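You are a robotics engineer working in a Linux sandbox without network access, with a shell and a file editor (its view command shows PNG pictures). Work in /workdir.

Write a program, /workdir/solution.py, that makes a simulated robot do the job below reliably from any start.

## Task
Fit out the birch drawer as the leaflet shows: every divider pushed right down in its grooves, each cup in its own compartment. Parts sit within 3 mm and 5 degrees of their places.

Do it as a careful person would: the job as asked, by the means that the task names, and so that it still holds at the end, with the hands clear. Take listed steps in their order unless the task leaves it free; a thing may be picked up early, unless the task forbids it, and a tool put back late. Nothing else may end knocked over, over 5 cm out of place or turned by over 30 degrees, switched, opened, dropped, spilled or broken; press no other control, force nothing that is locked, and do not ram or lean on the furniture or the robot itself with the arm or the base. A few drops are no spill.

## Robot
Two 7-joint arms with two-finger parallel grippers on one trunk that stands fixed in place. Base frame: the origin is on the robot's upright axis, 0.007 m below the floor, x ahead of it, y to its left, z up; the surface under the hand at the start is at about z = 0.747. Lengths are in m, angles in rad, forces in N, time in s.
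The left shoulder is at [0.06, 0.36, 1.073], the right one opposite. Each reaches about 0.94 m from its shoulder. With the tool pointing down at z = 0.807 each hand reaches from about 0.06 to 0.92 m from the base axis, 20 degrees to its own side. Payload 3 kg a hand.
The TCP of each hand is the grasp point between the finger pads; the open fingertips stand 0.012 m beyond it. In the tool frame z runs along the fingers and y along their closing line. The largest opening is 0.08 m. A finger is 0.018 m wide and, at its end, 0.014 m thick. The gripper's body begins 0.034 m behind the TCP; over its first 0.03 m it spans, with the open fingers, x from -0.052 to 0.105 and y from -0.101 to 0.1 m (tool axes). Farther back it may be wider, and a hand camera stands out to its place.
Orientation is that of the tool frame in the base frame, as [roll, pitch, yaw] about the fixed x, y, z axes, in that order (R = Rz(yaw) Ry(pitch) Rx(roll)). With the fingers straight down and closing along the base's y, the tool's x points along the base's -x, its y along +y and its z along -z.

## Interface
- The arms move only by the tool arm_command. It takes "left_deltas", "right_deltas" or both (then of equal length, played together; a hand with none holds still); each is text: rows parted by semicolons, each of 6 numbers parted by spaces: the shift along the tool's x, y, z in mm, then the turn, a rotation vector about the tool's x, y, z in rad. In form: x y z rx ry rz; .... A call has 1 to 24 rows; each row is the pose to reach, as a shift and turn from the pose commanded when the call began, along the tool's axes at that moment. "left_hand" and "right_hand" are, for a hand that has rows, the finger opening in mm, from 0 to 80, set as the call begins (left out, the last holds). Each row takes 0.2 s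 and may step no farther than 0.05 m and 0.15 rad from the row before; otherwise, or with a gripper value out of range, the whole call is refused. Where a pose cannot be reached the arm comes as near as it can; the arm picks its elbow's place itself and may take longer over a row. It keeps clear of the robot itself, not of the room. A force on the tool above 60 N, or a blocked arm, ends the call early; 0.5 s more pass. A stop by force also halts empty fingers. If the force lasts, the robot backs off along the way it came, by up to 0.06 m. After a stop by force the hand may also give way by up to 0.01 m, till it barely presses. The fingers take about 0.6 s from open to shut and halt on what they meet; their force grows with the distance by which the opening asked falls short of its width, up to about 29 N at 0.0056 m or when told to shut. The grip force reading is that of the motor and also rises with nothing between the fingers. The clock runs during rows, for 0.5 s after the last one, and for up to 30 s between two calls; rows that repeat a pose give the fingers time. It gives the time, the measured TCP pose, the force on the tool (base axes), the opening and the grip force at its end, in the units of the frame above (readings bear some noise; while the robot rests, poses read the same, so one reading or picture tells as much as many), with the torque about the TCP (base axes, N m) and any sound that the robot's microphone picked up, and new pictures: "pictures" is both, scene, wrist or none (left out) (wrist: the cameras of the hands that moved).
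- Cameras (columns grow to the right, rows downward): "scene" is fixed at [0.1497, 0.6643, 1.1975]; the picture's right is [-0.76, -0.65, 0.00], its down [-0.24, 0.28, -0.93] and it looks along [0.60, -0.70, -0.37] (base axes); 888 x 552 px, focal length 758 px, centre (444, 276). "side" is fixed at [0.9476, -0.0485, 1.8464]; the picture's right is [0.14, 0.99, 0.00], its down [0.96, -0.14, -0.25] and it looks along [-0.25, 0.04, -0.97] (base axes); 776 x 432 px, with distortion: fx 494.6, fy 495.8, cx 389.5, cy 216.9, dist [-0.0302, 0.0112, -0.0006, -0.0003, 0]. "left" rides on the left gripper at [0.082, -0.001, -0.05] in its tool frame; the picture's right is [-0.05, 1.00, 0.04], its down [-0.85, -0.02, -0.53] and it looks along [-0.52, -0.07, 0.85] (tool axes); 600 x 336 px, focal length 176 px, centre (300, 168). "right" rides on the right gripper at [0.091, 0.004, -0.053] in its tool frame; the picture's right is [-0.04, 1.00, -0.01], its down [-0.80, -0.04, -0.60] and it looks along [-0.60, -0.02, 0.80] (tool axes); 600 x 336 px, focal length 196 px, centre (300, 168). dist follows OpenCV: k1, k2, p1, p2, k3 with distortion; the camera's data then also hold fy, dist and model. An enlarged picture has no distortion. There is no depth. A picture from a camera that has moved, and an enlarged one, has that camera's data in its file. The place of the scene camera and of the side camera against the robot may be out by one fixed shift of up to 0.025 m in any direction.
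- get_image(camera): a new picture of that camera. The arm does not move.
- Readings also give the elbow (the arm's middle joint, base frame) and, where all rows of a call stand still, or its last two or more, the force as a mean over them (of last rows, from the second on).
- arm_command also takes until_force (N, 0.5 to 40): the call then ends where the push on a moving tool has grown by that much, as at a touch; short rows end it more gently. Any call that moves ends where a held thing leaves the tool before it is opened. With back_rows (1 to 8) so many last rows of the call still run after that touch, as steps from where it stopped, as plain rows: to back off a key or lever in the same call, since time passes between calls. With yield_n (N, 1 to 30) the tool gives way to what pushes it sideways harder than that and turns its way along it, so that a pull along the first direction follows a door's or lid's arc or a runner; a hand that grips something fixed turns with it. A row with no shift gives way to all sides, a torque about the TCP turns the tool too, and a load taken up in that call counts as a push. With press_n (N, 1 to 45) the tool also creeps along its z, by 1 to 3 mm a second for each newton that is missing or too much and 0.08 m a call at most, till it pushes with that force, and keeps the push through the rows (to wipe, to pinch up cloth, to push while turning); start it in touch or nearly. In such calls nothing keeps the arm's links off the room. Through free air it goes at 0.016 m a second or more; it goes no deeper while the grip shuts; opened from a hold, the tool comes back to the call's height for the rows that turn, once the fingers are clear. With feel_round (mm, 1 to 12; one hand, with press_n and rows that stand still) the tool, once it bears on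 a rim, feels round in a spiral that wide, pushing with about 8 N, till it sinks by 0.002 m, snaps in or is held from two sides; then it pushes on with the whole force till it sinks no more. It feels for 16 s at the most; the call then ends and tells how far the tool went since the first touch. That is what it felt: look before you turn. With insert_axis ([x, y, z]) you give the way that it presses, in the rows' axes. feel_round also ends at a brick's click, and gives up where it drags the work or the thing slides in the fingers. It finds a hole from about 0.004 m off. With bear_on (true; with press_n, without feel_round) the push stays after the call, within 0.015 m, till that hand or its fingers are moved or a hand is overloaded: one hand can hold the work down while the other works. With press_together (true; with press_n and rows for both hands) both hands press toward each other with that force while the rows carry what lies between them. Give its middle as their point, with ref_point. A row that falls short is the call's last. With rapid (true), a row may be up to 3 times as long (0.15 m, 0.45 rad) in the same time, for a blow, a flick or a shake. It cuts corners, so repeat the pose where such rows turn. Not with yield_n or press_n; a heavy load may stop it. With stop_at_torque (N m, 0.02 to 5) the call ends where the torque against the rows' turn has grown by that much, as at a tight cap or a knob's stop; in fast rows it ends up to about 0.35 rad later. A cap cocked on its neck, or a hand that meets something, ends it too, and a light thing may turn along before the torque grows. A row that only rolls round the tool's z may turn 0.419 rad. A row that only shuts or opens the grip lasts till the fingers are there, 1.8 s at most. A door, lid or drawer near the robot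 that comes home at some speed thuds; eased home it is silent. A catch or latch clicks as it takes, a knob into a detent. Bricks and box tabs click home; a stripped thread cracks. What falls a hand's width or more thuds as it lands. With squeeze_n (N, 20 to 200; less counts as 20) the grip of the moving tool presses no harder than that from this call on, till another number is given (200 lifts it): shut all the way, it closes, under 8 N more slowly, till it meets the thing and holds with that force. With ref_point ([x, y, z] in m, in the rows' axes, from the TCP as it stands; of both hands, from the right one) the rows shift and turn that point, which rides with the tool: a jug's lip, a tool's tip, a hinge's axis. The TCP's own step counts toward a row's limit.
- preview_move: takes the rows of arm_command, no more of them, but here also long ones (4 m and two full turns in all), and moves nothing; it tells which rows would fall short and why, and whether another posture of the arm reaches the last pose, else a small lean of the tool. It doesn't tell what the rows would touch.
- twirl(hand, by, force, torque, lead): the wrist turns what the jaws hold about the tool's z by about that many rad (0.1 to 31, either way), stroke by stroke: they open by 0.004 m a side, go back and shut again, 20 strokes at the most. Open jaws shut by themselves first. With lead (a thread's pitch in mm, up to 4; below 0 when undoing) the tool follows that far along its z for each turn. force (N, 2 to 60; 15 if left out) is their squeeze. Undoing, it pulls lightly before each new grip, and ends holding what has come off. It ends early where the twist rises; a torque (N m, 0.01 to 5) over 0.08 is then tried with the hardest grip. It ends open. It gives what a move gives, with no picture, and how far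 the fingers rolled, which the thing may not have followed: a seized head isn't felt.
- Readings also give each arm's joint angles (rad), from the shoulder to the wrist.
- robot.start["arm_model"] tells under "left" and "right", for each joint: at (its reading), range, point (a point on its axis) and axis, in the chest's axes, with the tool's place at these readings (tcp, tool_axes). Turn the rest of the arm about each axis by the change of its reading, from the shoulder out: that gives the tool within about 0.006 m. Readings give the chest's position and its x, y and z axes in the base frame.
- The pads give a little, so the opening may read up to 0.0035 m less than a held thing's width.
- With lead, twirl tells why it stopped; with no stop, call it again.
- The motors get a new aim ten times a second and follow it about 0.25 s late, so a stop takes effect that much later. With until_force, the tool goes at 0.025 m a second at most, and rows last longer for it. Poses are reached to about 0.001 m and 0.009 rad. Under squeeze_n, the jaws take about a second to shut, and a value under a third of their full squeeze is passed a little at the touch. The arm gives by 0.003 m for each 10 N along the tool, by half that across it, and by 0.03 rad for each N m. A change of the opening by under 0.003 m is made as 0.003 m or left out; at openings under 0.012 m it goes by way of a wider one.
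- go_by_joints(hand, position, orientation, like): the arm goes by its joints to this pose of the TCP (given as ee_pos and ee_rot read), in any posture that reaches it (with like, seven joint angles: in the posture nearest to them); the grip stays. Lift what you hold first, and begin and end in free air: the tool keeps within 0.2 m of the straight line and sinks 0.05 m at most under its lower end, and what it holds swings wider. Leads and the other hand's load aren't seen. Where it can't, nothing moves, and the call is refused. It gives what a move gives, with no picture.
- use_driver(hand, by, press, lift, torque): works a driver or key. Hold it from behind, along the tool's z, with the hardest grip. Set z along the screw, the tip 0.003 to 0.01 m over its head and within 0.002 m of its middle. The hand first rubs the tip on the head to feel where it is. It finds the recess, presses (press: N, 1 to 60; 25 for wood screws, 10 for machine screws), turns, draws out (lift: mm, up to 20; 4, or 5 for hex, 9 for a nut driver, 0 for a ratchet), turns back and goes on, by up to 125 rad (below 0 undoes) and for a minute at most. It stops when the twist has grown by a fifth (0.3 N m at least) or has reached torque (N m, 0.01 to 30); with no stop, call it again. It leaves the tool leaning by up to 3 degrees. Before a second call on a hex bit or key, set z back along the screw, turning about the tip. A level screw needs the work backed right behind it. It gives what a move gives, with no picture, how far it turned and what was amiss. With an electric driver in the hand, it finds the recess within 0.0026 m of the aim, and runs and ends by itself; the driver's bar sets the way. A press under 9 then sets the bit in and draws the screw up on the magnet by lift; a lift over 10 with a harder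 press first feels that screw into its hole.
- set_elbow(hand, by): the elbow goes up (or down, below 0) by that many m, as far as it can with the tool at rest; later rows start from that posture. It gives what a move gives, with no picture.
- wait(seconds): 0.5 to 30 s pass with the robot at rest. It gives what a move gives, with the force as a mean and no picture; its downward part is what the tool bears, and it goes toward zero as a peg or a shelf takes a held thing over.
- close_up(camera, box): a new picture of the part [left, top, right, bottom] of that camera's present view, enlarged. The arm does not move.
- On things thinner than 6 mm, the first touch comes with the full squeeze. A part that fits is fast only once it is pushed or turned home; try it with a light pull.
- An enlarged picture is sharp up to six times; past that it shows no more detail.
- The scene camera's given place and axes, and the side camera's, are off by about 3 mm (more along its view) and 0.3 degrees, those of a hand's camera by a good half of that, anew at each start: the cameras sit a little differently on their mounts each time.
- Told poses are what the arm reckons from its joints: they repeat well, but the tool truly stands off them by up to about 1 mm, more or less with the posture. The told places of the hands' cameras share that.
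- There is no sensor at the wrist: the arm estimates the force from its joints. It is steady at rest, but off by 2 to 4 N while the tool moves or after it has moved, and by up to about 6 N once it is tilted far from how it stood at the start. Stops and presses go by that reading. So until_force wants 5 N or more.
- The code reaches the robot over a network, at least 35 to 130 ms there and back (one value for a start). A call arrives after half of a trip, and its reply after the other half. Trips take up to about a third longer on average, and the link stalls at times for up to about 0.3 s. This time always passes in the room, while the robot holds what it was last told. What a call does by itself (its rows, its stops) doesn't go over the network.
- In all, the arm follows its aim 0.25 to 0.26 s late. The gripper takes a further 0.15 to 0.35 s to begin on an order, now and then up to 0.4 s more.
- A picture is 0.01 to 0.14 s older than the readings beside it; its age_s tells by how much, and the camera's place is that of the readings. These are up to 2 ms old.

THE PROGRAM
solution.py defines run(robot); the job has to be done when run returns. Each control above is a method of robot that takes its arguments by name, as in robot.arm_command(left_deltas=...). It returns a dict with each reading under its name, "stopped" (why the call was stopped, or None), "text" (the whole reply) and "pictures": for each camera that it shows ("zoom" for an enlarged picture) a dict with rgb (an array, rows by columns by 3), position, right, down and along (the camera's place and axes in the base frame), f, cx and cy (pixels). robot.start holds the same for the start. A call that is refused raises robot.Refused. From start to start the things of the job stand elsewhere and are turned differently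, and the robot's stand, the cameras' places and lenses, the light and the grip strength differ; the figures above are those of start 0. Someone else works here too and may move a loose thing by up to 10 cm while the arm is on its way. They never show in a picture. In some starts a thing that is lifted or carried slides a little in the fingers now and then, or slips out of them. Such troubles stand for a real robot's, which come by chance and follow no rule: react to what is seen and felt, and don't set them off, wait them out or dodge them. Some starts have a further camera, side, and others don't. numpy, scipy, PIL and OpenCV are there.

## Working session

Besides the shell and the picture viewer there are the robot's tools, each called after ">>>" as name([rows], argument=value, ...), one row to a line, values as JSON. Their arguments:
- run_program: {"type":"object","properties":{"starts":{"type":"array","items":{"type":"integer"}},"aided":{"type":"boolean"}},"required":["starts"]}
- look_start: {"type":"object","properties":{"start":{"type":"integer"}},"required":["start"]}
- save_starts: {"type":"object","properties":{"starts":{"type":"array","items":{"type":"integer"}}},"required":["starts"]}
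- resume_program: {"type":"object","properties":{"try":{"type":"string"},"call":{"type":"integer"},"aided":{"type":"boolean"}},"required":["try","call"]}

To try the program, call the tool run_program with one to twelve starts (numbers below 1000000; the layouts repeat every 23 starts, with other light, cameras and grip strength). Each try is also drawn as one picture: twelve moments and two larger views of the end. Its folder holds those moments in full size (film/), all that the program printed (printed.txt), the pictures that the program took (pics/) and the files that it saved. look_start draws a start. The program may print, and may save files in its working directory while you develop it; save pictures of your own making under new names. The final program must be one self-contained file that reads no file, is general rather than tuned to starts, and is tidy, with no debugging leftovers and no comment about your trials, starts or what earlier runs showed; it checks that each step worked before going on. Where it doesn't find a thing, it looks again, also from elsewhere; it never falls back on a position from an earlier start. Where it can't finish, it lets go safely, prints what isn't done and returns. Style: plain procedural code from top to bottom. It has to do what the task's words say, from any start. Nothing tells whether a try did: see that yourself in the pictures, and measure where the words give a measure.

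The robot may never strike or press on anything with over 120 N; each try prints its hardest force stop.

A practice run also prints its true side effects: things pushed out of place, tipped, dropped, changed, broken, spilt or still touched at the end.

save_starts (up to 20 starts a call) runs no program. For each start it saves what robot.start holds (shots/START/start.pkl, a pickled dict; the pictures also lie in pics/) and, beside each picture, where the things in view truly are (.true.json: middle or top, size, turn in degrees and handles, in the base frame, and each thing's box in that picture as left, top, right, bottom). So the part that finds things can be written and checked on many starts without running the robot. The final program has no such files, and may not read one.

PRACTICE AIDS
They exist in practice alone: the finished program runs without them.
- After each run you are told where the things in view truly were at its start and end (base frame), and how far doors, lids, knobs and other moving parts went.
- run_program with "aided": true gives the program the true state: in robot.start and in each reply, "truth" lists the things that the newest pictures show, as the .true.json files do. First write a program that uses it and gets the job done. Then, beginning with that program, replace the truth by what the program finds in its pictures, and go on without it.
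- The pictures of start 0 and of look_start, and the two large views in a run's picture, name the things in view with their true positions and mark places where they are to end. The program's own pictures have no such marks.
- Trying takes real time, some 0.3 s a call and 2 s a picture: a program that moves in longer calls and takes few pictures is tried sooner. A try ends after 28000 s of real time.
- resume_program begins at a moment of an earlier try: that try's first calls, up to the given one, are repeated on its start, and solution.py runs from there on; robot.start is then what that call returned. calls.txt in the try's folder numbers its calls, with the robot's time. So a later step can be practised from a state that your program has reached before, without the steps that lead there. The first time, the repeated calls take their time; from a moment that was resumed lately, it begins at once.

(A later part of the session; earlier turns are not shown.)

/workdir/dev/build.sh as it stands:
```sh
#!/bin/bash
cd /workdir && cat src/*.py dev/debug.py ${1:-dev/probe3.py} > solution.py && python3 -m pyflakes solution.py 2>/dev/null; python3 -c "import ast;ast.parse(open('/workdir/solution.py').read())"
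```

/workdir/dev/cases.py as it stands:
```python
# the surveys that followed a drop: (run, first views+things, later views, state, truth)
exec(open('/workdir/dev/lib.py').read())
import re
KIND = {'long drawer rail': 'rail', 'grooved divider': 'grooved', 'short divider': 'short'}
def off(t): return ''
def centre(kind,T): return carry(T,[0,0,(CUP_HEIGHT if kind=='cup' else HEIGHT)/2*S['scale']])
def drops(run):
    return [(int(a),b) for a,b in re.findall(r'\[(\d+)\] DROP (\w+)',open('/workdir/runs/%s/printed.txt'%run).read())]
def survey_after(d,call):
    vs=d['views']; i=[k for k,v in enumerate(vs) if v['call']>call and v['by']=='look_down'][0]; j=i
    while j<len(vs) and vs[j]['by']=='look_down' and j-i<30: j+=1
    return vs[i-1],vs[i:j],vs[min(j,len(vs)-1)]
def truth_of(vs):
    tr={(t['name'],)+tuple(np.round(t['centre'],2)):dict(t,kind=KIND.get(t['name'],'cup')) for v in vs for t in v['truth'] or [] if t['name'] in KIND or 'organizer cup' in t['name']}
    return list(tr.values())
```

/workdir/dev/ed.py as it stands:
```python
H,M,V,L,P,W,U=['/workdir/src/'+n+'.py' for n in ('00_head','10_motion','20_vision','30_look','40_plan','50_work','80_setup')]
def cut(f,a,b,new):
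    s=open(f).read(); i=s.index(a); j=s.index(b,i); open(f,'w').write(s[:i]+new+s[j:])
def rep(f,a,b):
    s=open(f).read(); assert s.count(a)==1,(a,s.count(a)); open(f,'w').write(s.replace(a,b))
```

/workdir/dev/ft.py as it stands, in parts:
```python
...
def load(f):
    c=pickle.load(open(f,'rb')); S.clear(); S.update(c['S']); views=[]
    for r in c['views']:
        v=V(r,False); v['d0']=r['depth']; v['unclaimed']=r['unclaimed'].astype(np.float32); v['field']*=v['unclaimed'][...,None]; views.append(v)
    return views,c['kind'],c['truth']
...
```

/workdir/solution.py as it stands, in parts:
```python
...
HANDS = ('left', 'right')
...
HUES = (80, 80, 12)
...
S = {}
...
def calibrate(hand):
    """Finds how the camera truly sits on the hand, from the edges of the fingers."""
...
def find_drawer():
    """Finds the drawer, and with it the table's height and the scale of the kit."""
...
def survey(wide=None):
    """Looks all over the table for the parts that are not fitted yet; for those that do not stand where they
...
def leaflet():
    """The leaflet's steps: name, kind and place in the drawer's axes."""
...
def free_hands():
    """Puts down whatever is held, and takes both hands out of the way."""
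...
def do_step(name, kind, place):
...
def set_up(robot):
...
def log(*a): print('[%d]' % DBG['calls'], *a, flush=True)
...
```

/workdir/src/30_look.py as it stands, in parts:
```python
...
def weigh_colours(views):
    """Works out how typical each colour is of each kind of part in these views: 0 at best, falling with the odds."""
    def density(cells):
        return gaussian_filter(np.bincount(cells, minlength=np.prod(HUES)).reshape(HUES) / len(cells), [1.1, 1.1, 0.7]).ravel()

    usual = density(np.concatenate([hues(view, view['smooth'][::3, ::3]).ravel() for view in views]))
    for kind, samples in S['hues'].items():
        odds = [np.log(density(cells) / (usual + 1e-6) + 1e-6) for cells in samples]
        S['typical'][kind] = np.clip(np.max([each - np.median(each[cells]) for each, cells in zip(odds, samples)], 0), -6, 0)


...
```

```bash
cd /workdir; cat src/50_work.py
```

```text
# ---------------------------------------------------------------- handling

def need(condition, trouble='the arm could not go on'):
    if not condition:
        raise Setback(trouble)


def carrying_height():
    return S['table'] + 0.15


def holds(hand, span):
    return max(span - 0.005, 0.001) < opening(hand) < span + 0.005


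def set_fingers(hand, width):
    send(hand, [S['aim'][hand]] * 5, width=width, touching=True)


def relocate(views, thing, play):
    """Fits a resting thing anew, within `play` of where it was. True if it is there."""
    kind, T, solids = thing['kind'], thing['T'], solids_but(thing)
    T = best_shift(views, *shape(kind), T, lattice([play, play, 0], play / 12) @ T[:3, :3], solids)[1]
    T, share = refit(views, kind, T, play, solids)
    log('   relocate', kind, mm(thing['T'], T), '%.2f' % share)
    thing['T'] = T
    return share > 0.35


def take(thing, plan):
    hand, back = plan['hand'], -0.04 * (thing['T'] @ plan['hold'])[:3, 2]
    park(other(hand))
    S['failed'].append(thing['T'] @ plan['grip'])
    need(travel(hand, shifted(thing['T'] @ plan['grip'], back + UP * 0.04), carrying_height(), width=plan['width'], rest=2))
    need(relocate([snap(hand, corners(thing['kind'], thing['T'], 0.01))], thing, 0.006), 'the part is not where it was')
    goal = thing['T'] @ plan['grip']
    move(hand, shifted(goal, back), goal, until_force=8)
    need(norm(gap(goal, tool(hand))[0]) < 0.004, 'the hand met something')
    set_fingers(hand, 0)
    log('   shut', opening(hand), S['reading'][hand + '_grip_force'])
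    if not holds(hand, plan['span']):
        set_fingers(hand, plan['width'])
        raise Setback('the fingers missed the part')
    thing.update(held=inv(plan['hold']), hand=hand, span=plan['span'])
    if not move(hand, shifted(goal, UP * 0.025), until_force=25):
        move(hand, goal, until_force=8)
        let_go(hand, thing)
        raise Setback('the part did not come up')
    S['failed'].pop()


def let_go(hand, thing):
    set_fingers(hand, thing['span'] + LEAVING_PLAY[thing['kind']])
    del thing['held']


def lift(hand, height=0.08):
    return move(hand, shifted(S['aim'][hand], UP * height), step=0.02, rest=2)


def set_down(hand, thing, place):
    goal = place @ inv(thing['held'])
    need(travel(hand, shifted(goal, UP * 0.03), carrying_height()))
    need(holds(hand, thing['span']), 'the part slipped out')
    if move(hand, shifted(goal, UP * 0.003), until_force=8):
        move(hand, shifted(goal, -UP * 0.001), step=0.001, until_force=6, touching=True)
    log('   down', mm(goal, tool(hand)))
    thing['T'] = place
    let_go(hand, thing)
    lift(hand)


def put_away(hand, thing):
    """Stands a held thing on a free place, or else lays it there."""
    grip, points = inv(thing['held']), hand_points(hand, thing['span'] + LEAVING_PLAY[thing['kind']])
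    for lying in (False, True):
        places = [T for place in rest_places(thing, lying) for T in alike(thing, place)]
        costs = resting_costs(hand, places, grip)
        for i in np.argsort(costs):
            if costs[i] < np.inf and clearance(carry(places[i] @ grip, points), solids_but(thing)) > 0.002:
                return set_down(hand, thing, places[i])
    raise Setback('there is no room to put the part down')


def stand_up(giver, thing):
    """Passes a board that is held flat to the other hand, which stands it on the table."""
    taker, way = other(giver), passing(giver, thing)
    if way is None:
        return put_away(giver, thing)
    air, held, grip = way
    goal, span = air @ grip, THICK * S['scale']
    log('   pass', air[:3, 3], air[:3, 0], air[:3, 2], grip[:3, 3], 'pitch %.2f' % np.arcsin(grip[2, 0]))
    before = shifted(goal, 0.04 * (air[:3, 2] - goal[:3, 2]))
    need(travel(giver, air @ inv(held), carrying_height()))
    need(holds(giver, thing['span']), 'the part slipped out')
    need(travel(taker, shifted(before, [0, 0.08 * side_of(taker), 0]), carrying_height(), width=span + 0.016))
    if move(taker, before, goal, step=0.01, rest=1):
        set_fingers(taker, 0)
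    if not holds(taker, span):
        set_fingers(taker, span + 0.016)
        move(taker, before, step=0.01)
        raise Setback('the other hand did not get the part')
    let_go(giver, thing)
    thing.update(T=air, held=inv(grip), hand=taker, span=span)
    away = shifted(S['aim'][giver], 0.04 * (air[:3, 1] - S['aim'][giver][:3, 2]))
    need(move(giver, away, shifted(away, [0, 0.08 * side_of(giver), 0]), step=0.015))
    park(giver)
    put_away(taker, thing)


def drag_ways(thing):
    """Free shifts for a lying board: first those after which it can be taken, then those that give it more room."""
    T, around = thing['T'], solids_but(thing)
    points, grips, ways = carry(T, box_points(shape(thing['kind'])[1])), flat_grips(thing['kind'], True), []
    middle, tight = points.mean(0), min(clearance(points, around, 1), 0) - 0.001
    for yaw, length in zip(*choices(np.radians(np.arange(0, 360, 15)), [0.015, 0.03, 0.045, 0.06, 0.09, 0.12])):
        shift = turn(UP * yaw) @ [length, 0, 0]
        if any(norm(middle - start) < 0.008 and shift @ tried > 0.7 * length * norm(tried) for start, tried in S['dragged']):
            continue
        if (middle + shift)[0] < NEAREST or overhang((middle + shift)[None]) > 0.01:
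            continue
        if min(clearance(points + shift * share, around, 0.01) for share in np.arange(1, 7) / 6) < tight:
            continue
        gain = np.subtract(*(clearance(points + UP * 0.01 + way, around, 0.09) for way in (shift, 0)))
        takes = sum(bool(best_plan(thing, grips, None, 10, shifted(T, shift * share))) for share in (0.8, 1))
        if takes or gain > 0.01:
            ways.append((takes + gain - 0.1 * length, shift))
    return middle, [shift for _, shift in sorted(ways, key=lambda way: -way[0])]


def drag(thing):
    """Slides a lying board, under both fingertips, to where it has more room. False if there is no way to."""
    middle, shifts = drag_ways(thing)
    along, width = thing['T'][:3, 0], min(LENGTH[thing['kind']] / 4, 0.06) * (abs(thing['T'][2, 0]) < 0.05)
    offset, yaw, pitch = choices(both_ways([0, 0.08, 0.16, 0.24]), [0, np.pi], np.arange(-4, 5) / 5)
    yaw += yaw_of(thing['T'])
    tops = middle + offset[:, None] * along * LENGTH[thing['kind']] + UP * (THICK / 2 + tip_depth(pitch)[:, None])
    touches = pose(tops, tool_axes(yaw + np.pi / 2, pitch))
    for shift in shifts:
        costs = [20 * abs(offset) + 4 * abs(pitch) + sum(strain(hand, T) + crowding(hand, T) for T in (touches, pose(shift) @ touches)) for hand in HANDS]
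        for which, i in zip(*np.unravel_index(np.argsort(costs, axis=None), np.shape(costs))):
            hand, touch = HANDS[which], touches[i]
            body = carry(touch, hand_points(hand, width))
            if costs[which][i] < np.inf and clearance(np.r_[body, body + shift / 2, body + shift], solids_but(thing)) > 0.003:
                log('drag', hand, shift, offset[i], pitch[i])
                S['dragged'].append((middle, shift))
                park(other(hand))
                need(travel(hand, shifted(touch, UP * 0.04), carrying_height(), width=width))
                move(hand, shifted(touch, -UP * 0.003), until_force=8, touching=True)
                pressing = at_height(touch, tool(hand)[2, 3] - 0.002)
                move(hand, pressing, rest=1, touching=True)
                move(hand, shifted(pressing, shift), until_force=15, touching=True)
                lift(hand)
                return True
    return False


def tipped(place, half, lead, trail):
    """A board's pose with its lower corners at +half and -half shifted by lead and trail from their seats."""
    lead, trail = np.array(lead), np.array(trail)
    return place @ pose((lead + trail) / 2, turn(np.cross([0.5 / half, 0, 0], lead - trail)))


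def seats(kind, place):
    """For the ends at +x and -x of a board: the middle of the groove's floor, and the groove's height."""
    scale, found = S['scale'], []
    for end in (1, -1):
        point = carry(S['drawer']['T'] @ place, [end * LENGTH[kind] / 2 * scale, 0, 0])
        seat = (point, (DRAWER_HEIGHT - FLOOR) * scale)
        for host in fitted():
            if host['kind'] in ('rail', 'grooved'):
                local = carry(inv(S['drawer']['T'] @ host['place']), point)
                if abs(local[1]) < THICK / 2 and abs(local[0]) < LENGTH[host['kind']] / 2 * scale:
                    seat = (carry(host['T'], local), HEIGHT * scale)
        found.append(seat)
    return found


def measure_drawer(views):
    """Fits the drawer anew, and in it the dividers that have grooves."""
    before = S['drawer']['T']
    solids = [solid(thing) for thing in S['things']]
    T = best_shift(views, *shape('drawer'), before, lattice([0.008, 0.008, 0], 0.0006), solids)[1]
    T, _, share = fit_edges(views, *shape('drawer'), T, [0.003, 0.003, 0.002, 0.003, 0.003, 0.02, 0], reach=4.0, solids=solids)
    log('   drawer', mm(before, T), '%.2f' % share)
    need(share > 0.55, 'the drawer is not where it was')
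    move_drawer_to(T)
    for thing in fitted():
        if thing['kind'] in ('rail', 'grooved'):
            thing['T'] = fit_edges(views, *shape(thing['kind']), thing['T'], [0.0005, 0.0005, 0, 0, 0, 0.003, 0],
                                   solids=solids_but(thing))[0]


def register(views):
    """Corrects the place of the camera that took these views by how they show the drawer."""
    drawer = S['drawer']
    edges = np.concatenate([carry(inv(drawer['T']) @ thing['T'], shape(thing['kind'])[0])
                            for thing in [drawer] + fitted() if thing['kind'] in ('drawer', 'rail', 'grooved')])
    boxes, solids = shape('drawer')[1], [solid(thing) for thing in S['things']]
    across = lattice([0.006, 0.006, 0], 0.0004) @ (inv(drawer['T']) @ views[0]['eye'])[:3, :3].T
    T = best_shift(views, edges, boxes, drawer['T'], across, solids)[1]
    T, _, share = fit_edges(views, edges, boxes, T, [0.001] * 3 + [0.002] * 3 + [0], solids=solids)
    log('   register', mm(drawer['T'], T), '%.2f' % share)
    for view in views:
        view['eye'] = drawer['T'] @ inv(T) @ view['eye']


def side_views(hand, thing):
    """The idle hand's views of a thing and of the drawer under it, the nearer end first."""
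    T, kind = thing['T'], thing['kind']
    points = corners(kind, T, 0.012)
    points = np.concatenate([points + UP * 0.005, np.c_[points[:, :2], np.full(8, S['table'] + 0.04)]])
    near = carry(inv(T), points)[:, 0] * (inv(T) @ tool(other(hand)))[0, 3] > 0
    views = [snap(other(hand), part, 5.0) for part in ([points[near], points[~near]] if kind == 'rail' else [points])]
    for view in views:
        view['blinds'].append((tool(hand), hand_boxes(opening(hand))))
    register(views)
    return views


def measure_part(thing, own, side, play):
    """Fits a part anew: across by the working hand's views, if any, along and in height by the idle hand's.
    Gives the share of its edges found."""
    edges, boxes = shape(thing['kind'])
    solids = solids_but(thing)
    turns = np.arange(-round(play / 0.001), round(play / 0.001) + 1) * 0.001 / edges[..., 0].max()
    middle = pose(UP * 0.03)
    T = max((best_shift(side, edges, boxes, thing['T'] @ pose(UP * 0.03, turn([0, angle, 0])) @ inv(middle),
                        lattice([play, 0, play], 0.0006), solids) for angle in turns), key=lambda trial: trial[0])[1]
    if thing['kind'] == 'cup':
        T, _, share = fit_edges(own + side, edges, boxes, T, [0.003, 0.003, 0.003, 0.05, 0.05, 0, 0], reach=5.0, solids=solids)
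    else:
        T = fit_edges(own, edges, boxes, T, [0, 0.0004, 0, 0.002, 0, 0.004, 0], solids=solids)[0]
        T, _, share = fit_edges(side, edges, boxes, T, [0.002, 0, 0.002, 0, 0.02, 0, 0], solids=solids)
        if len(side) > 1:
            T = best_shift(side[:1], edges, boxes, T, lattice([0.003, 0, 0], 0.0001), solids)[1]
    log('   part', mm(thing['T'], T), '%.2f' % share)
    if share > 0.4:
        thing['T'] = T
    return share > 0.4


def measure_held(hand, thing, own):
    """Finds how a thing sits in the fingers."""
    need(holds(hand, thing['span']), 'the part slipped out')
    T = own[0]['tool'] if own else tool(hand)
    thing['T'] = T @ thing['held']
    side = side_views(hand, thing)
    need(measure_part(thing, own, side, 0.007) or measure_part(thing, own, side, 0.02), 'the part is not seen in the fingers')
    thing['held'] = inv(T) @ thing['T']


def hover(hand, thing, place):
    """Holds a thing over its place, with the idle hand looking on, and measures both."""
    goal = shifted(S['drawer']['T'] @ place, UP * ((DRAWER_HEIGHT - FLOOR) * S['scale'] + 0.018))
    need(travel(hand, goal @ inv(thing['held']), carrying_height()))
    watch(other(hand), goal)
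    thing['T'] = tool(hand) @ thing['held']
    own = [snap(hand)]
    measure_drawer(own)
    measure_held(hand, thing, own)


def push_down(hand, goal):
    """Pushes on, bit by bit, till the tool is at the goal or bears as much as it may; then eases off."""
    for _ in range(30):
        way = tool(hand)[2, 3] - goal[2, 3]
        stride = min(max(way, 0) + 0.003, (HARDEST_PUSH - norm(S['reading'][hand + '_force'])) / ARM_STIFFNESS)
        if stride < 0.001 or not move(hand, at_height(goal, S['aim'][hand][2, 3] - stride), step=0.0025, rest=1, touching=True):
            break
        if way < 0.0015:
            break
    log('   pushed', _, mm(goal, tool(hand)), S['reading'][hand + '_force'])
    move(hand, at_height(goal, tool(hand)[2, 3]), step=0.006, rest=1, touching=True)


def enter_grooves(hand, thing, place, scope):
    """Feels first one end of a board, then the other, into its groove, and slides it down. True if it went in."""
    half = LENGTH[thing['kind']] / 2 * S['scale']
    ends = np.array([[half, 0, 0], [-half, 0, 0]])
    (front, front_height), (back, back_height) = seats(thing['kind'], place)
    goal = S['drawer']['T'] @ place
    goal = tipped(goal, half, *(carry(inv(goal), [front, back]) - ends))
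    log('   seat', mm(S['drawer']['T'] @ place, goal), 'span %.1f' % ((norm(front - back) - 2 * half) * 1000))
    sways = scope * (0.001 + 0.013 * half) * np.array([0] + [1, 1, -1, -1] * 3 + [0])
    depths, nudge = np.linspace(-0.001, 0.0035, len(sways)), scope * 0.0014
    if back_height > front_height:
        half = -half
    high, low = max(front_height, back_height), min(front_height, back_height)
    raised = max(high, low + 0.006)

    def at(along, lead, trail, lead_sway=0.0, trail_sway=0.0):
        along *= np.sign(half)
        return tipped(goal, half, [along, lead_sway, min(lead, trail)], [along, trail_sway, trail]) @ inv(thing['held'])

    need(move(hand, at(-nudge, high + 0.002, raised + 0.002), rest=1))
    log('   A', ends_at(goal, hand, thing, half, high, low))
    lead_down = [at(-nudge, high - depth, raised - depth, lead_sway=sway) for sway, depth in zip(sways, depths)]
    lead_in = [at(along, high - depths[-1], raised - depths[-1], lead_sway=sway / 2)
               for sway, along in zip(sways[5:], np.linspace(-nudge, nudge, 9))]
    need(move(hand, *lead_down, *lead_in, touching=True))
    log('   B', ends_at(goal, hand, thing, half, high, low))
    trail_down = [at(nudge, high - depths[-1], low - depth, trail_sway=sway) for sway, depth in zip(sways, depths)]
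    need(move(hand, at(nudge, high - depths[-1], low + 0.0025), *trail_down, at(nudge / 2, high, low - 0.005), touching=True))
    log('   D', ends_at(goal, hand, thing, half, high, low))
    measure_held(hand, thing, [])
    log('   D2', ends_at(goal, hand, thing, half, high, low))
    if carry(inv(goal) @ thing['T'], ends)[:, 2].max() > low - 0.002:
        log('MISSED THE GROOVE')
        return False
    move(hand, at(0, high, low - 0.008), at(0, high, 0), step=0.004, until_force=12, touching=True)
    log('   depth %.1f' % ((inv(goal) @ tool(hand) @ thing['held'])[2, 3] * 1000))
    push_down(hand, at(0, high, 0))
    thing['T'] = tool(hand) @ thing['held']
    return True


def press(hand, thing, along, depth):
    """Pushes a board down by that depth with the shut fingertips, that far along from its middle."""
    top = carry(thing['T'], [along, 0, HEIGHT * S['scale']])
    pitches = np.array(sorted(np.arange(-8, 9) / 10, key=abs))
    axes = tool_axes(yaw_of(S['aim'][hand]) + np.pi, pitches)
    touches = pose(top + UP * tip_depth(pitches)[:, None], axes)
    touch = touches[np.maximum(posture(hand, touches)[1], STRETCH - 0.02).argmin()]
    above = shifted(touch, UP * 0.008)
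    need(travel(hand, above, above[2, 3]))
    set_fingers(hand, 0)
    push_down(hand, shifted(touch, -UP * depth))
    thing['T'] = shifted(thing['T'], UP * (tool(hand)[2, 3] - touch[2, 3]))
    need(lift(hand, 0.035))


def fit_divider(hand, thing, place):
    for scope in (1.0, 1.0, 1.6):
        hover(hand, thing, place)
        if enter_grooves(hand, thing, place, scope):
            break
    else:
        raise Setback('the divider did not enter its grooves')
    let_go(hand, thing)
    need(lift(hand, 0.055))
    goal, half = S['drawer']['T'] @ place, LENGTH[thing['kind']] / 2 * S['scale']
    for _ in range(20):
        views = side_views(hand, thing)
        need(measure_part(thing, [], views, 0.008) or measure_part(thing, [], views, 0.025), 'the divider is not seen in its grooves')
        proud = carry(inv(goal) @ thing['T'], [[half, 0, 0], [-half, 0, 0]])[:, 2]
        log('   proud', proud * 1000)
        if proud.max() < 0.0015:
            thing.update(T=goal, place=place)
            return
        # A tight divider goes down more easily end by end.
        press(hand, thing, 0.6 * half * np.sign(proud[0] - proud[1]), min(proud.max(), np.ptp(proud) + 0.004))
    raise Stuck('a divider does not go right down')


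def fit_cup(hand, thing, place):
    hover(hand, thing, place)
    goal = S['drawer']['T'] @ place @ inv(thing['held'])
    need(move(hand, shifted(goal, UP * 0.066), shifted(goal, UP * 0.005), step=0.005, until_force=8), 'the cup met something')
    move(hand, goal, step=0.001, until_force=6, touching=True)
    log('   cup', mm(goal, tool(hand)))
    thing['T'] = S['drawer']['T'] @ place
    let_go(hand, thing)
    lift(hand, 0.06)
    views = [snap(hand)]
    measure_drawer(views)
    need(relocate(views, thing, 0.006), 'the cup is not seen in its compartment')
    log('   cup off', (thing['T'] - S['drawer']['T'] @ place)[:2, 3] * 1000)
    if norm((thing['T'] - S['drawer']['T'] @ place)[:2, 3]) < 0.0018:
        thing['place'] = place


def slid():
    return (S['drawer']['T'][:3, 3] - S['home']) * [1, 1, 0]


def slide_drawer(shift):
    """Takes the drawer by its near wall and slides it over the table."""
    def grip():
        T = upright(*S['drawer']['T'][:3, 3], wrap(yaw_of(S['drawer']['T']), np.pi))
        return T @ pose(np.array([(WALL - DRAWER_DEPTH) / 2, 0, DRAWER_HEIGHT - 0.012]) * S['scale'], tool_axes(-side_of(hand) * np.pi / 2))

    hand = HANDS[int(S['drawer']['T'][1, 3] < 0)]
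    park(other(hand))
    need(travel(hand, shifted(grip(), UP * 0.08), carrying_height(), width=0.04, rest=2))
    measure_drawer([snap(hand)])
    need(move(hand, shifted(grip(), UP * 0.04), grip(), until_force=8), 'the hand met something')
    set_fingers(hand, 0)
    move(hand, shifted(grip(), shift), step=0.005, until_force=25, touching=True)
    set_fingers(hand, 0.04)
    lift(hand)
    follow_drawer(look_down([S['drawer']['T'][:2, 3] + shift[:2] + (0, y) for y in (0.11, -0.11)]))


def pull_drawer():
    """Draws the drawer nearer, which makes room for the hand behind it. False if it is as near as it may come."""
    T = S['drawer']['T']
    way = min(corners('drawer', T)[:, 0].min() - NEAREST - 0.055, 0.08)
    if way < 0.02:
        return False
    log('pull', way)
    points, solids = carry(T, box_points(shape('drawer')[1][:1]) + UP * 0.02), [solid(thing) for thing in loose()]
    shifts = [turn(UP * (wrap(yaw_of(T), np.pi) + angle)) @ [-way, 0, 0] for angle in (0, 0.1, -0.1, 0.2, -0.2, 0.4, -0.4)]
    slide_drawer(max(shifts, key=lambda shift: clearance(np.r_[points + shift / 2, points + shift], solids, 0.03)))
    return True


def relay_plan(thing, limit):
    """A way to bring a thing to where it can be taken better."""
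    kind, standing, lying = thing['kind'], rest_places(thing)[:3], rest_places(thing, True)
    if kind != 'cup':
        ways = (edge_grips(kind), standing), (flat_grips(kind), None)
    else:
        ways = (rim_grips(0.3), standing), (body_grips(), standing), (body_grips(), lying), (end_grips(), lying), (rim_grips(0.9), standing)
    for grips, places in ways:
        plan = best_plan(thing, grips, places, limit)
        if plan:
            return plan


def relay(thing, limit):
    plan = relay_plan(thing, limit)
    if plan:
        log(thing['name'], 'relay', tell(plan))
        take(thing, plan)
        if thing['kind'] != 'cup' and plan['span'] > 2 * THICK:
            stand_up(plan['hand'], thing)
        else:
            set_down(plan['hand'], thing, plan['goal'])
    return bool(plan)


def make_room(thing):
    """Moves the drawer away from a part behind it, or else a lying board away from what hems it in. False if neither can be done."""
    x, y, _ = thing['T'][:3, 3] - S['drawer']['T'][:3, 3]
    if x > max(0.6 * abs(y), DRAWER_DEPTH / 2) and pull_drawer():
        return True
    if thing['kind'] != 'cup' and thing['T'][2, 1] > 0.8 and drag(thing):
        survey()
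        return True
    return False


def bring(name, kind, place):
    """Brings a part to its place or, if no grip serves for that, a step nearer to it. True once it is fitted."""
    parts = sorted((thing for thing in loose() if thing['name'] in (name, kind)), key=lambda thing: thing['T'][0, 3])
    need(parts, 'it is not seen')
    if any(relay(thing, 14) or make_room(thing) for thing in parts if not stands(thing['T'])):
        return False
    standing = [thing for thing in parts if stands(thing['T'])]
    for thing in standing:
        plan = best_plan(thing, rim_grips(0.3) if kind == 'cup' else edge_grips(kind), [S['drawer']['T'] @ place], 3.5)
        if plan:
            log(name, 'direct', tell(plan))
            take(thing, plan)
            (fit_cup if kind == 'cup' else fit_divider)(plan['hand'], thing, inv(S['drawer']['T']) @ plan['goal'])
            park(other(plan['hand']))
            return 'place' in thing
    if not any(relay(thing, 14) for thing in standing) and not any(map(make_room, standing)):
        need(any(relay(thing, 30) for thing in parts), 'there is no way to take it')
    return False


def free_hands():
    """Puts down whatever is held, and takes both hands out of the way."""
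    for thing in S['things']:
        if 'held' in thing and holds(thing['hand'], thing['span']):
            hand = thing['hand']
            park(other(hand))
            try:
                put_away(hand, thing)
            except Setback:
                if holds(hand, thing['span']):
                    move(hand, at_height(S['aim'][hand], S['table'] + 0.02), until_force=6)
                    let_go(hand, thing)
        thing.pop('held', None)
    for hand in sorted(HANDS, key=lambda hand: tool(hand)[0, 3]):
        if opening(hand) < 0.014:
            set_fingers(hand, 0.02)
        park(hand)


def do_step(name, kind, place):
    done, setbacks = False, 0
    for _ in range(16):
        try:
            done = done or bring(name, kind, place)
            if done and norm(slid()) > 0.02:
                slide_drawer(-slid())
            elif done:
                return
        except Setback as setback:
            setbacks += 1
            if setbacks > 7:
                break
            print('%s: %s; looking again.' % (name, setback))
            log('SETBACK', truth_now())
            free_hands()
            survey()
    raise Stuck('the %s could not be fitted' % name)
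```

```bash
cd /workdir; cat src/80_setup.py dev/run.py dev/debug.py dev/probe3.py dev/drops.py dev/ft.sh dev/ft.py
```

```text
def set_up(robot):
    start = robot.start
    chest = pose(start['chest position'], np.array(start['chest axes']).T)
    S.clear()
    S.update(robot=robot, reading=start, shoulder={}, aim={}, trust={}, camera={}, things=[], failed=[], dragged=[], hues={}, typical={},
             table=TABLE, random=np.random.default_rng(0), ground=np.zeros((0, 3)))
    for hand in HANDS:
        picture = start['pictures'][hand]
        mount = inv(tool(hand)) @ eye_of(picture)
        S['camera'][hand] = {'told': mount, 'mount': mount, 'f': picture['f'], 'size': np.array(picture['rgb'].shape[1::-1], float),
                             'centre': np.array([picture['cx'], picture['cy']])}
        S['shoulder'][hand] = carry(chest, start['arm_model'][hand]['point'][0])
        S['aim'][hand], S['trust'][hand] = tool(hand), 2


def run(robot):
    set_up(robot)
    steps = None
    try:
        for hand in HANDS:
            calibrate(hand)
        survey(find_drawer())
        steps = leaflet()
        while steps:
            do_step(*steps[0])
            del steps[0]
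    except (Stuck, robot.Refused) as trouble:
        print('Stopped: %s. Not done: %s.' % (trouble, ', '.join(step[0] for step in steps) if steps else 'every step'))
    free_hands()


# ---- development hooks
import pickle, time, traceback
np.set_printoptions(precision=2, suppress=True, linewidth=200)
DBG = {'views': [], 'calls': 0, 'truth': {}, 'notes': []}
class Spy:
    def __init__(self, robot): self.r = robot; self.start = robot.start
    def __getattr__(self, name):
        f = getattr(self.r, name)
        if name == 'Refused': return f
        def call(**kw):
            r = f(**kw); DBG['calls'] += 1
            t = r.get('text', '')
            if name in ('arm_command', 'wait', 'go_by_joints'):
                extra = [l for l in t.split('\n') if l.strip() and not l.startswith(('time_s', 'left_', 'right_', 'chest', 'left joints', 'right joints', 'hardest', 'stops so far'))]
                if r.get('stopped') or len(' '.join(extra)) > DBG.get('plain', 0): log('REPLY', r.get('stopped'), ' | '.join(extra)[:300])
            if 'left_elbow' in r: DBG.setdefault('trace', []).append((DBG['calls'], name, kw, {k: v for k, v in r.items() if k not in ('pictures', 'truth')}, [f.name for f in traceback.extract_stack()[5:-1]]))
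            if 'truth' in r: DBG['last_truth'] = r['truth']
            return r
        return call
def log(*a): print('[%d]' % DBG['calls'], *a, flush=True)
_snap = snap
def snap(hand, *a, **k):
    v = _snap(hand, *a, **k)
    DBG['views'].append(dict({key: v[key] for key in ('f', 'centre', 'eye', 'tool', 'blinds')}, png=cv2.imencode('.png', v['image'].astype(np.uint8))[1], hand=hand, call=DBG['calls'],
                             by=traceback.extract_stack()[-2].name, width=opening(hand), truth=DBG.get('last_truth'),
                             state=dict(pickle.loads(pickle.dumps({key: S[key] for key in S if key not in ('robot', 'reading', 'typical', 'hues')})), typical={}, hues=S['hues'])))
    return v
KIND = {'long drawer rail': 'rail', 'grooved divider': 'grooved', 'short divider': 'short'}
def things_from_truth(truth):
    out = []
    for t in truth:
        k = KIND.get(t['name'], 'cup' if 'organizer cup' in t['name'] else None)
        if k:
            z = S['table'] + (0 if k == 'cup' else RACK_FLOOR * S['scale'])
            out.append(dict(kind=k, name=t['name'].replace('organizer ', ''), T=upright(*t['centre'][:2], z, yaw_of(S['drawer']['T']) if k == 'cup' else np.radians(t['yaw']))))
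    return out
def dump():
    pickle.dump(dict(views=DBG['views'], notes=DBG['notes'], trace=DBG.get('trace'), model=S['robot'].start.get('arm_model'), truth=S['robot'].start.get('truth'), state={key: S[key] for key in S if key not in ('robot', 'reading')}), open('data.pkl', 'wb'))
def scene_zoom(P, k, name):
    c = S['robot'].start['pictures']['scene']
    u, v = project(dict(eye=eye_of(c), f=c['f'], centre=np.array([c['cx'], c['cy']])), np.array(P))
    H, W = c['rgb'].shape[:2]; w, h = W / k, H / k
    l = min(max(u - w / 2, 0), W - w); t = min(max(v - h / 2, 0), H - h)
    cv2.imwrite(name + '.png', S['robot'].close_up(camera='scene', box=[l, t, l + w, t + h])['pictures']['zoom']['rgb'][:, :, ::-1])
def mm(A, B):
    a, b = gap(A, B); return np.r_[a, b] * 1000
def ends_at(goal, hand, thing, half, high, low):
    return (carry(inv(goal) @ tool(hand) @ thing['held'], [[half, 0, 0], [-half, 0, 0]]) - [[half, 0, high], [-half, 0, low]]).ravel() * 1000
def off(thing):
    c = [np.array(t['centre'][:2]) - thing['T'][:2, 3] for t in (DBG.get('last_truth') or []) + (S['robot'].start.get('truth') or []) if KIND.get(t['name'], t['name'][-3:]) == thing['kind']]
    return min(c, key=norm) * 1000 if c else None
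def truth_now():
    r = S['robot'].get_image(camera='scene')
    old = S['robot'].start.get('truth') or []
    return [(t['name'], t['centre'], t['yaw'], t['tilt']) for t in r.get('truth') or [] if not any(norm(np.subtract(t['centre'], o['centre'])) < 0.002 for o in old)
            and not any(norm(np.subtract(t['centre'][:2], f['T'][:2, 3])) < 0.004 for f in fitted())]
def tell(p):
    return '%s cost %.1f span %.0f %s pitch %.2f roll %.2f' % (p['hand'], p['cost'], p['span'] * 1000, p['grip'][:3, 3] * 1000, np.arcsin(np.clip(p['hold'][1 if 0.03 < p['span'] < 0.05 else 2, 0], -1, 1)), norm(gap(p['grip'], p['hold'])[1]))

def run(robot):
    set_up(Spy(robot))
    try:
        for h in HANDS:
            log('calib', h, calibrate(h), mm(S['camera'][h]['told'], S['camera'][h]['mount']))
        wide = find_drawer()
        log('drawer', S['drawer']['T'][:3, 3] * 1000, np.degrees(yaw_of(S['drawer']['T'])), S['scale'] * 404)
        survey(wide)
        for step in leaflet()[:NSTEPS]:
            do_step(*step)
        free_hands()
        log('DONE')
    except Stuck as e:
        log('STUCK', e)
    finally:
        r = S['robot'].get_image(camera='scene'); DBG['notes'].append(r.get('truth'))
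        dump()
        print(' ' * 2500)
NSTEPS = 15

_send, _take = send, take
DROP = {'left': None, 'todo': None}
def take(thing, plan):
    if DROP['todo'] is None:
        DROP['rng'] = rng = np.random.default_rng(int(S['robot'].start['pictures']['left']['rgb'].sum()) if 'left' in S['robot'].start['pictures'] else SEED)
        DROP['todo'] = {k: rng.integers(COUNT[k]) for k in KINDS}
    _take(thing, plan)
    k = thing['kind']
    if k in DROP['todo']:
        DROP['todo'][k] -= 1
        if DROP['todo'][k] == -1: DROP['left'] = DROP['rng'].uniform(0.04, 0.36)
def send(hand, poses, width=None, touching=False, **options):
    held = [t for t in S['things'] if 'held' in t and t['hand'] == hand]
    if DROP['left'] is not None and held:
        P = np.array([S['aim'][hand][:3, 3]] + [T[:3, 3] for T in poses])
        way = np.cumsum(norm(np.diff(P, axis=0), axis=1))
        n = int((way < DROP['left']).sum())
        if n == len(poses) and not touching: n = max(n - 4, 0)
        if n < len(poses):
            log('DROP', held[0]['kind'], P[n]); DROP['left'] = None
            if n: _send(hand, poses[:n], touching=True)
            _send(hand, (poses[n:] + poses[-1:] * 4)[:4], width=0.03, touching=True)
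            _send(hand, [shifted(S['aim'][hand], UP * 0.03)], touching=True)
            _send(hand, [S['aim'][hand]] * 3, width=0)
            return False
        DROP['left'] -= way[-1]
    return _send(hand, poses, width, touching, **options)
KINDS, SEED = list(COUNT), 1
#!/bin/bash
export OMP_NUM_THREADS=1 OPENBLAS_NUM_THREADS=1; cd /workdir
python3 dev/ft.py "$1" 0/2 $2 > /tmp/o1 2>&1 & python3 dev/ft.py "$1" 1/2 $2 > /tmp/o2 2>&1; wait; cat /tmp/o1 /tmp/o2 | sort
# ft.py 'settings' PART/OF [glob] : fallen search on the cached cases
args=sys.argv[1:] if 'sys' in dir() else __import__('sys').argv[1:]
__name__='x'
exec(open('/workdir/dev/resurvey.py').read())
def depth_map(view,solids): return view['d0'] if len(solids)>1 else view['d0']+view['known']
def load(f):
    c=pickle.load(open(f,'rb')); S.clear(); S.update(c['S']); views=[]
    for r in c['views']:
        v=V(r,False); v['d0']=r['depth']; v['unclaimed']=r['unclaimed'].astype(np.float32); v['field']*=v['unclaimed'][...,None]; views.append(v)
    return views,c['kind'],c['truth']
exec(args[0]); a,b=map(int,args[1].split('/'))
for f in sorted(glob.glob('/workdir/dev/cache/*%s*.pkl'%(args[2] if args[2:] else '')))[a::b]:
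    views,kind,truth=load(f); S['random']=np.random.default_rng(1); t0=time.time(); poses=fallen_poses(views,kind)
    res=[]
    for T in poses:
        t,e=match(kind,T,truth); tilt=np.degrees(np.arccos(abs(T[2,2])))-min(t['tilt'],180-t['tilt']); res.append((evidence(views,kind,T),e,tilt))
    good=[r for r in res if r[1]<4 and abs(r[2])<6]
    print(f.split('start')[1][:-4].ljust(8),kind.ljust(8),'ev %.2f err %5.1f tilt %3.0f'%max(res),'good %2d'%len(good),'near %.2f'%max([r[0] for r in res if r not in good and r[1]<30]+[0]),'far %.2f'%max([r[0] for r in res if r[1]>30]+[0]),'%.0fs'%(time.time()-t0),flush=True)
```

```bash
cd /workdir; cat dev/why.py dev/cache.py dev/resurvey.py; ls dev/cache; dev/ft.sh 0 149_57
```

```text
__name__='x'
exec(open('/workdir/dev/resurvey.py').read())
ims=[]
_fp=fallen_poses
def fallen_poses(views,kind):
    global last; last=sorted([(evidence(views,kind,T),T) for T in _fp(views,kind)],key=lambda x:-x[0]); return [T for _,T in last]
def standing_poses(*a): return []
for a in sys.argv[1:]:
    run,call,kind=a.split(':'); d=loadrun(run); views,truth=replay(d,int(call))
    t=max([t for t in truth if t['kind']==kind],key=lambda t:min([norm(centre(kind,x['T'])-t['centre']) for x in S['things'] if x['kind']==kind and x['T'][2,2]>.99]+[9]))
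    print(a,t['centre'],t['yaw'],t['tilt'])
    for e,T in last[:5]: print('   ',((centre(kind,T)-t['centre'])*1000).round(),'tilt %.0f'%np.degrees(np.arccos(T[2,2])),'ev %.2f'%e)
    for v in nearest_views(views,pose(t['centre']),4):
        ims+=[draw(v,[(*shape(kind),last[0][1])],1),cv2.resize(np.dstack([(v['stray colour']*127+128).astype(np.uint8)]*3),v['image'].shape[1::-1])]
mont([cv2.resize(i,None,fx=0.62,fy=0.62,interpolation=cv2.INTER_AREA) for i in ims],'/workdir/dev/a.png',4)
# caches the state just before the search for fallen parts
__name__='x'
exec(open('/workdir/dev/resurvey.py').read())
class Done(Exception): pass
def fallen_poses(views,kind,*a):
    global got; got=views,kind; raise Done
for a in sys.argv[1:]:
    run,*c=a.split(':'); d=loadrun(run)
    for call,kind in [(int(x),'') for x in c] or drops(run):
        try: replay(d,call); continue
        except Done: views,kind=got
        raw=survey_after(d,call)[1]
        for r,view in zip(raw,views):
            r['unclaimed']=view['unclaimed'].astype(bool); r['depth']=depth_map(view, solids_but(None)).astype(np.float32)
            r['known']=r['depth'] < depth_map(dict(view, blinds=[]), [solid(S['drawer'])]).astype(np.float32)
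        pickle.dump(dict(S=dict(S),kind=kind,truth=truth_of(raw),views=[{k:v for k,v in r.items() if k not in('state','truth')} for r in raw]),open('/workdir/dev/cache/%s_%d.pkl'%(run,call),'wb'))
# resurvey.py RUN[:CALL] ... : replays the surveys after the drops
exec(open('/workdir/dev/cases.py').read())
LOG=[]
def log(*a): LOG.append(a)
def replay(d, call):
    _,vs,after=survey_after(d,0); V(after); S['hues']={}; learn_colours([V(v,False) for v in vs[:13]]); keep=S['hues'],S['camera']
    before,vs,_=survey_after(d,call); V(before); things=loose(); V(vs[0]); S['hues'],S['camera']=keep; S['typical']={}; S['random']=np.random.default_rng(0); S.setdefault('dragged',[])
    n=15-len(fitted()); S['things']+=things; it=iter(vs); seen=[]
    for t in S['things']: t.pop('held',None)
    def look_down(targets):
        out=[V(next(it),False) for _ in targets]; seen.extend(out); LOG.append(('look',)); return out
    globals()['look_down']=look_down; LOG.clear()
    survey()
    return seen,truth_of(vs)
def match(kind,T,truth):
    c=[t for t in truth if t['kind']==kind]
    if not c: return None,99
    t=min(c,key=lambda t:norm(centre(kind,T)-t['centre'])); return t,norm(centre(kind,T)-t['centre'])*1000
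if __name__=='__main__':
  for a in sys.argv[1:]:
    run,*c=a.split(':'); d=loadrun(run)
    for call,kind in [(int(x),'') for x in c] or drops(run):
        t0=time.time(); views,truth=replay(d,call); out=[]; it=iter(loose()); stage=0; low=1
        for a in LOG:
            stage+=a[0]=='look'
            if a[0]=='   hollow' and (stage>1 or a[2]>a[1]): out.append('hollow %.0f %.0f'%a[1:])
            if a[0]=='   found':
                th=next(it); t,e=match(th['kind'],th['T'],truth)
                if stage>1 or e>4: out.append('%s%s ev %s err %.1f tilt %s/%s'%(th['kind'],'' if stage>1 else '(1)',a[2],e,a[5],t and t['tilt']))
                else: low=min(low,float(a[2]))
        print(run,call,kind,out,'low',low,'missing',[k for k in COUNT if missing(k)],'%.0fs'%(time.time()-t0),flush=True)
        pickle.dump(dict(S),open('/workdir/dev/found_%s_%d.pkl'%(run,call),'wb'))
042_start138_182.pkl
042_start138_43.pkl
042_start138_552.pkl
042_start139_226.pkl
042_start139_59.pkl
042_start139_646.pkl
042_start140_431.pkl
042_start140_44.pkl
042_start141_83.pkl
042_start142_200.pkl
042_start142_50.pkl
042_start142_527.pkl
042_start142_978.pkl
042_start149_466.pkl
042_start149_57.pkl
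042_start149_842.pkl
043_start140_399.pkl
043_start140_44.pkl
044_start162_234.pkl
044_start162_59.pkl
044_start163_249.pkl
044_start163_44.pkl
044_start168_173.pkl
044_start168_44.pkl
044_start170_166.pkl
044_start170_43.pkl
044_start171_43.pkl
044_start172_376.pkl
044_start172_57.pkl
149_57   rail     ev 0.11 err 670.9 tilt  54 good  0 near 0.07 far 0.11 26s
```

```bash
cd /workdir; python3 dev/why.py 042_start149:57:rail
```

```text
042_start149:57:rail [0.929, 0.077, 0.777] 78.0 14
    [ 3. -2.  8.] tilt 31 ev 0.10
    [-613.  349.    6.] tilt 22 ev 0.10
    [-606.  382.   66.] tilt 67 ev 0.09
    [ 191. -481.   -6.] tilt 62 ev 0.08
    [20. 46. 27.] tilt 46 ev 0.08
```

View /workdir/dev/a.png

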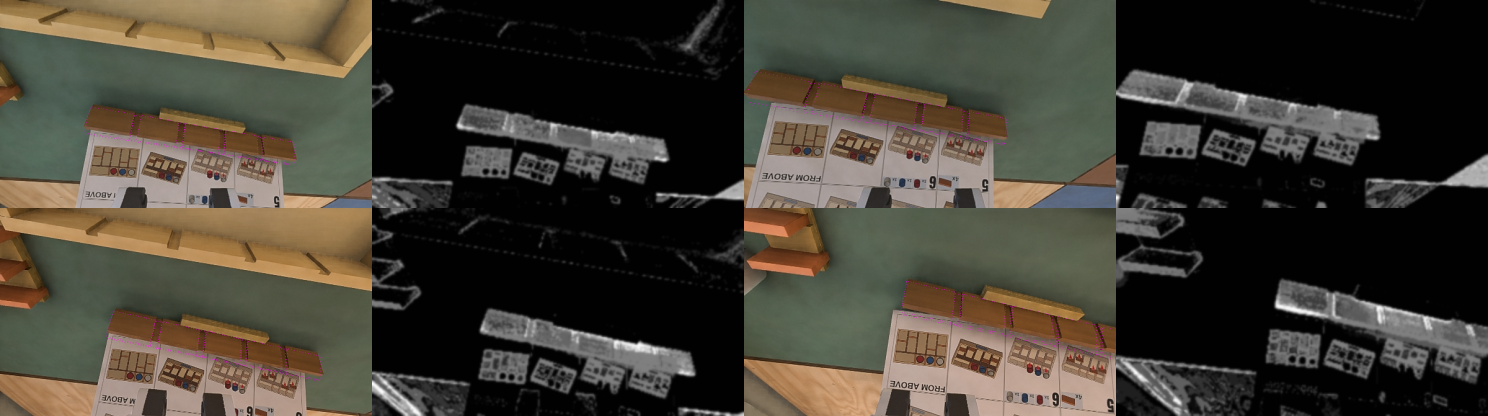

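```bash
cd /workdir; cat > /tmp/c.py <<'E'
__name__='x'
exec(open('/workdir/dev/resurvey.py').read())
for f in ['042_start149_57','044_start171_43','044_start170_43','044_start162_59','042_start140_44']:
    c=pickle.load(open('/workdir/dev/cache/%s.pkl'%f,'rb'))
    print(f)
    for k in ('rail','grooved','short'):
        print('  ',k,[(len(s),)+tuple(np.median(np.unravel_index(s,HUES),1).astype(int).tolist()) for s in c['S']['hues'][k]][:6])
E
python3 /tmp/c.py
```

```text
042_start149_57
   rail [(309, 34, 28, 7), (1100, 37, 17, 5)]
   grooved [(371, 35, 30, 7), (713, 37, 27, 5), (364, 35, 30, 7), (708, 37, 25, 4), (323, 36, 30, 7), (597, 38, 25, 4)]
   short [(258, 36, 28, 8), (314, 41, 19, 5), (164, 36, 29, 8), (105, 40, 22, 5), (284, 36, 28, 8), (471, 41, 20, 5)]
044_start171_43
   rail [(274, 34, 23, 6), (832, 35, 16, 4)]
   grooved [(378, 35, 26, 6), (678, 37, 19, 3), (361, 35, 26, 6), (661, 37, 20, 4), (347, 35, 26, 6), (790, 37, 21, 4)]
   short [(328, 36, 23, 7), (62, 39, 17, 5), (274, 36, 23, 7), (350, 40, 16, 4), (306, 37, 23, 7), (508, 39, 17, 4)]
044_start170_43
   rail [(242, 34, 28, 6), (743, 37, 23, 5)]
   grooved [(245, 33, 26, 7), (254, 34, 24, 4), (369, 33, 26, 7), (626, 34, 21, 4), (341, 33, 26, 6), (466, 35, 22, 4)]
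   short [(291, 35, 21, 7), (63, 38, 12, 5), (323, 35, 23, 7), (550, 37, 15, 4), (164, 34, 23, 7), (284, 38, 13, 4)]
044_start162_59
   rail [(385, 32, 28, 6), (1071, 34, 21, 4)]
   grooved [(371, 34, 29, 6), (708, 35, 24, 3), (328, 33, 29, 6), (610, 35, 24, 4), (396, 33, 29, 6), (712, 35, 24, 4)]
   short [(329, 34, 27, 7), (344, 37, 22, 4), (325, 35, 27, 7), (319, 37, 23, 4), (249, 35, 27, 7), (367, 38, 22, 4)]
042_start140_44
   rail [(244, 35, 32, 7), (607, 36, 29, 5)]
   grooved [(359, 37, 30, 7), (684, 38, 27, 4), (368, 37, 30, 7), (672, 39, 25, 4), (320, 37, 30, 7), (588, 39, 25, 4)]
   short [(277, 39, 27, 8), (380, 43, 22, 5), (285, 39, 27, 8), (62, 44, 21, 6), (306, 39, 28, 8), (492, 44, 22, 5)]
```

```bash
cd /workdir; cat > /tmp/e.py <<'E'
exec(open('/workdir/dev/ed.py').read())
rep(L,'''    for kind, samples in S['hues'].items():
        odds =''','''    for kind, faces in S['hues'].items():
        samples = faces + [blend(*pair) for pair in zip(faces, faces[1:])]
        odds =''')
rep(L,'''    usual = density(np.concatenate(''','''    def blend(top, side):
        """A leaning face is lit in between a top and a side."""
        return np.ravel_multi_index(np.add(*(np.unravel_index(np.resize(cells, 500), HUES) for cells in (top, side))) // 2, HUES)

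    usual = density(np.concatenate(''')
E
python3 /tmp/e.py; dev/build.sh; sed -i 's/views,kind,truth=load(f); S/views,kind,truth=load(f); weigh_colours(views[:13]); S/' dev/ft.py; head -20 dev/cases.py; dev/ft.sh 0
```

```text
# the surveys that followed a drop: (run, first views+things, later views, state, truth)
exec(open('/workdir/dev/lib.py').read())
import re
KIND = {'long drawer rail': 'rail', 'grooved divider': 'grooved', 'short divider': 'short'}
def off(t): return ''
def centre(kind,T): return carry(T,[0,0,(CUP_HEIGHT if kind=='cup' else HEIGHT)/2*S['scale']])
def drops(run):
    return [(int(a),b) for a,b in re.findall(r'\[(\d+)\] DROP (\w+)',open('/workdir/runs/%s/printed.txt'%run).read())]
def survey_after(d,call):
    vs=d['views']; i=[k for k,v in enumerate(vs) if v['call']>call and v['by']=='look_down'][0]; j=i
    while j<len(vs) and vs[j]['by']=='look_down' and j-i<30: j+=1
    return vs[i-1],vs[i:j],vs[min(j,len(vs)-1)]
def truth_of(vs):
    tr={(t['name'],)+tuple(np.round(t['centre'],2)):dict(t,kind=KIND.get(t['name'],'cup')) for v in vs for t in v['truth'] or [] if t['name'] in KIND or 'organizer cup' in t['name']}
    return list(tr.values())
138_182  grooved  ev 0.33 err   1.1 tilt  -0 good  9 near 0.19 far 0.08 28s
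138_43   rail     ev 0.30 err   0.6 tilt   1 good 26 near 0.22 far 0.12 28s
138_552  short    ev 0.51 err   0.2 tilt  -1 good 29 near 0.12 far 0.02 21s
139_226  grooved  ev 0.46 err   0.8 tilt  -1 good 18 near 0.24 far 0.21 25s
139_59   rail     ev 0.54 err   1.4 tilt  -1 good 22 near 0.35 far 0.04 29s
139_646  short    ev 0.41 err   2.1 tilt  -1 good 22 near 0.26 far 0.05 27s
140_399  grooved  ev 0.50 err   0.6 tilt  -0 good 54 near 0.00 far 0.00 28s
140_431  grooved  ev 0.31 err   1.1 tilt  -0 good 37 near 0.18 far 0.01 32s
140_44   rail     ev 0.43 err   0.6 tilt  -1 good 52 near 0.26 far 0.00 39s
140_44   rail     ev 0.49 err   0.5 tilt  -1 good 10 near 0.38 far 0.02 28s
141_83   rail     ev 0.24 err   6.5 tilt  -2 good  3 near 0.24 far 0.01 31s
142_200  grooved  ev 0.46 err   1.6 tilt  -1 good 48 near 0.28 far 0.00 30s
142_50   rail     ev 0.36 err   0.7 tilt   0 good 30 near 0.22 far 0.25 38s
142_527  short    ev 0.54 err   0.6 tilt  -0 good 50 near 0.28 far 0.00 29s
142_978  cup      ev 0.37 err   1.6 tilt  -0 good 27 near 0.13 far 0.06 27s
149_466  grooved  ev 0.45 err   1.3 tilt  -0 good 42 near 0.00 far 0.04 33s
149_57   rail     ev 0.41 err   1.5 tilt  -1 good 24 near 0.27 far 0.00 29s
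149_842  short    ev 0.40 err   0.6 tilt  -1 good  9 near 0.32 far 0.09 28s
162_234  grooved  ev 0.34 err   0.8 tilt   0 good 53 near 0.00 far 0.00 29s
162_59   rail     ev 0.48 err   1.5 tilt   0 good 19 near 0.27 far 0.16 27s
163_249  grooved  ev 0.46 err   1.1 tilt   0 good  7 near 0.31 far 0.18 24s
163_44   rail     ev 0.47 err   0.3 tilt  -1 good 48 near 0.28 far 0.37 34s
168_173  grooved  ev 0.39 err   1.2 tilt  -1 good 35 near 0.00 far 0.13 27s
168_44   rail     ev 0.40 err   1.2 tilt  -1 good 18 near 0.36 far 0.04 35s
170_166  grooved  ev 0.47 err   0.6 tilt  -0 good 17 near 0.27 far 0.28 29s
170_43   rail     ev 0.30 err   0.4 tilt   0 good  8 near 0.26 far 0.17 26s
171_43   rail     ev 0.38 err   1.4 tilt   0 good 14 near 0.09 far 0.07 25s
172_376  grooved  ev 0.43 err   0.7 tilt   0 good 52 near 0.29 far 0.00 25s
172_57   rail     ev 0.46 err   1.3 tilt  -0 good 18 near 0.32 far 0.06 27s
```

```bash
cd /workdir; cat > dev/run.py <<'E'


def run(robot):
    set_up(robot)
    steps = []
    try:
        for hand in HANDS:
            calibrate(hand)
        survey(find_drawer())
        steps = leaflet()
        while steps:
            do_step(*steps[0])
            del steps[0]
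    except (Stuck, robot.Refused) as trouble:
        print('Stopped: %s. Not done: %s.' % (trouble, ', '.join(step[0] for step in steps) or 'every step'))
    finally:
        free_hands()
E
cat > dev/final.sh <<'E'
#!/bin/bash
# the finished program: no logs
cd /workdir && cat src/*.py dev/run.py | grep -v '^ *log(' > solution.py && python3 -m pyflakes solution.py; python3 -c "import ast;ast.parse(open('/workdir/solution.py').read())"; wc -l solution.py
E
chmod +x dev/final.sh; dev/final.sh; python3 -m pyflakes --version; grep -n "log(" solution.py
```

```text
1721 solution.py
417:    logs = np.log((colours + 1) / S['camera'][view['hand']]['tint'])
756:        odds = [np.log(density(cells) / (usual + 1e-6) + 1e-6) for cells in samples]
python3.13: No module named pyflakes
python3.13: No module named pyflakes
```

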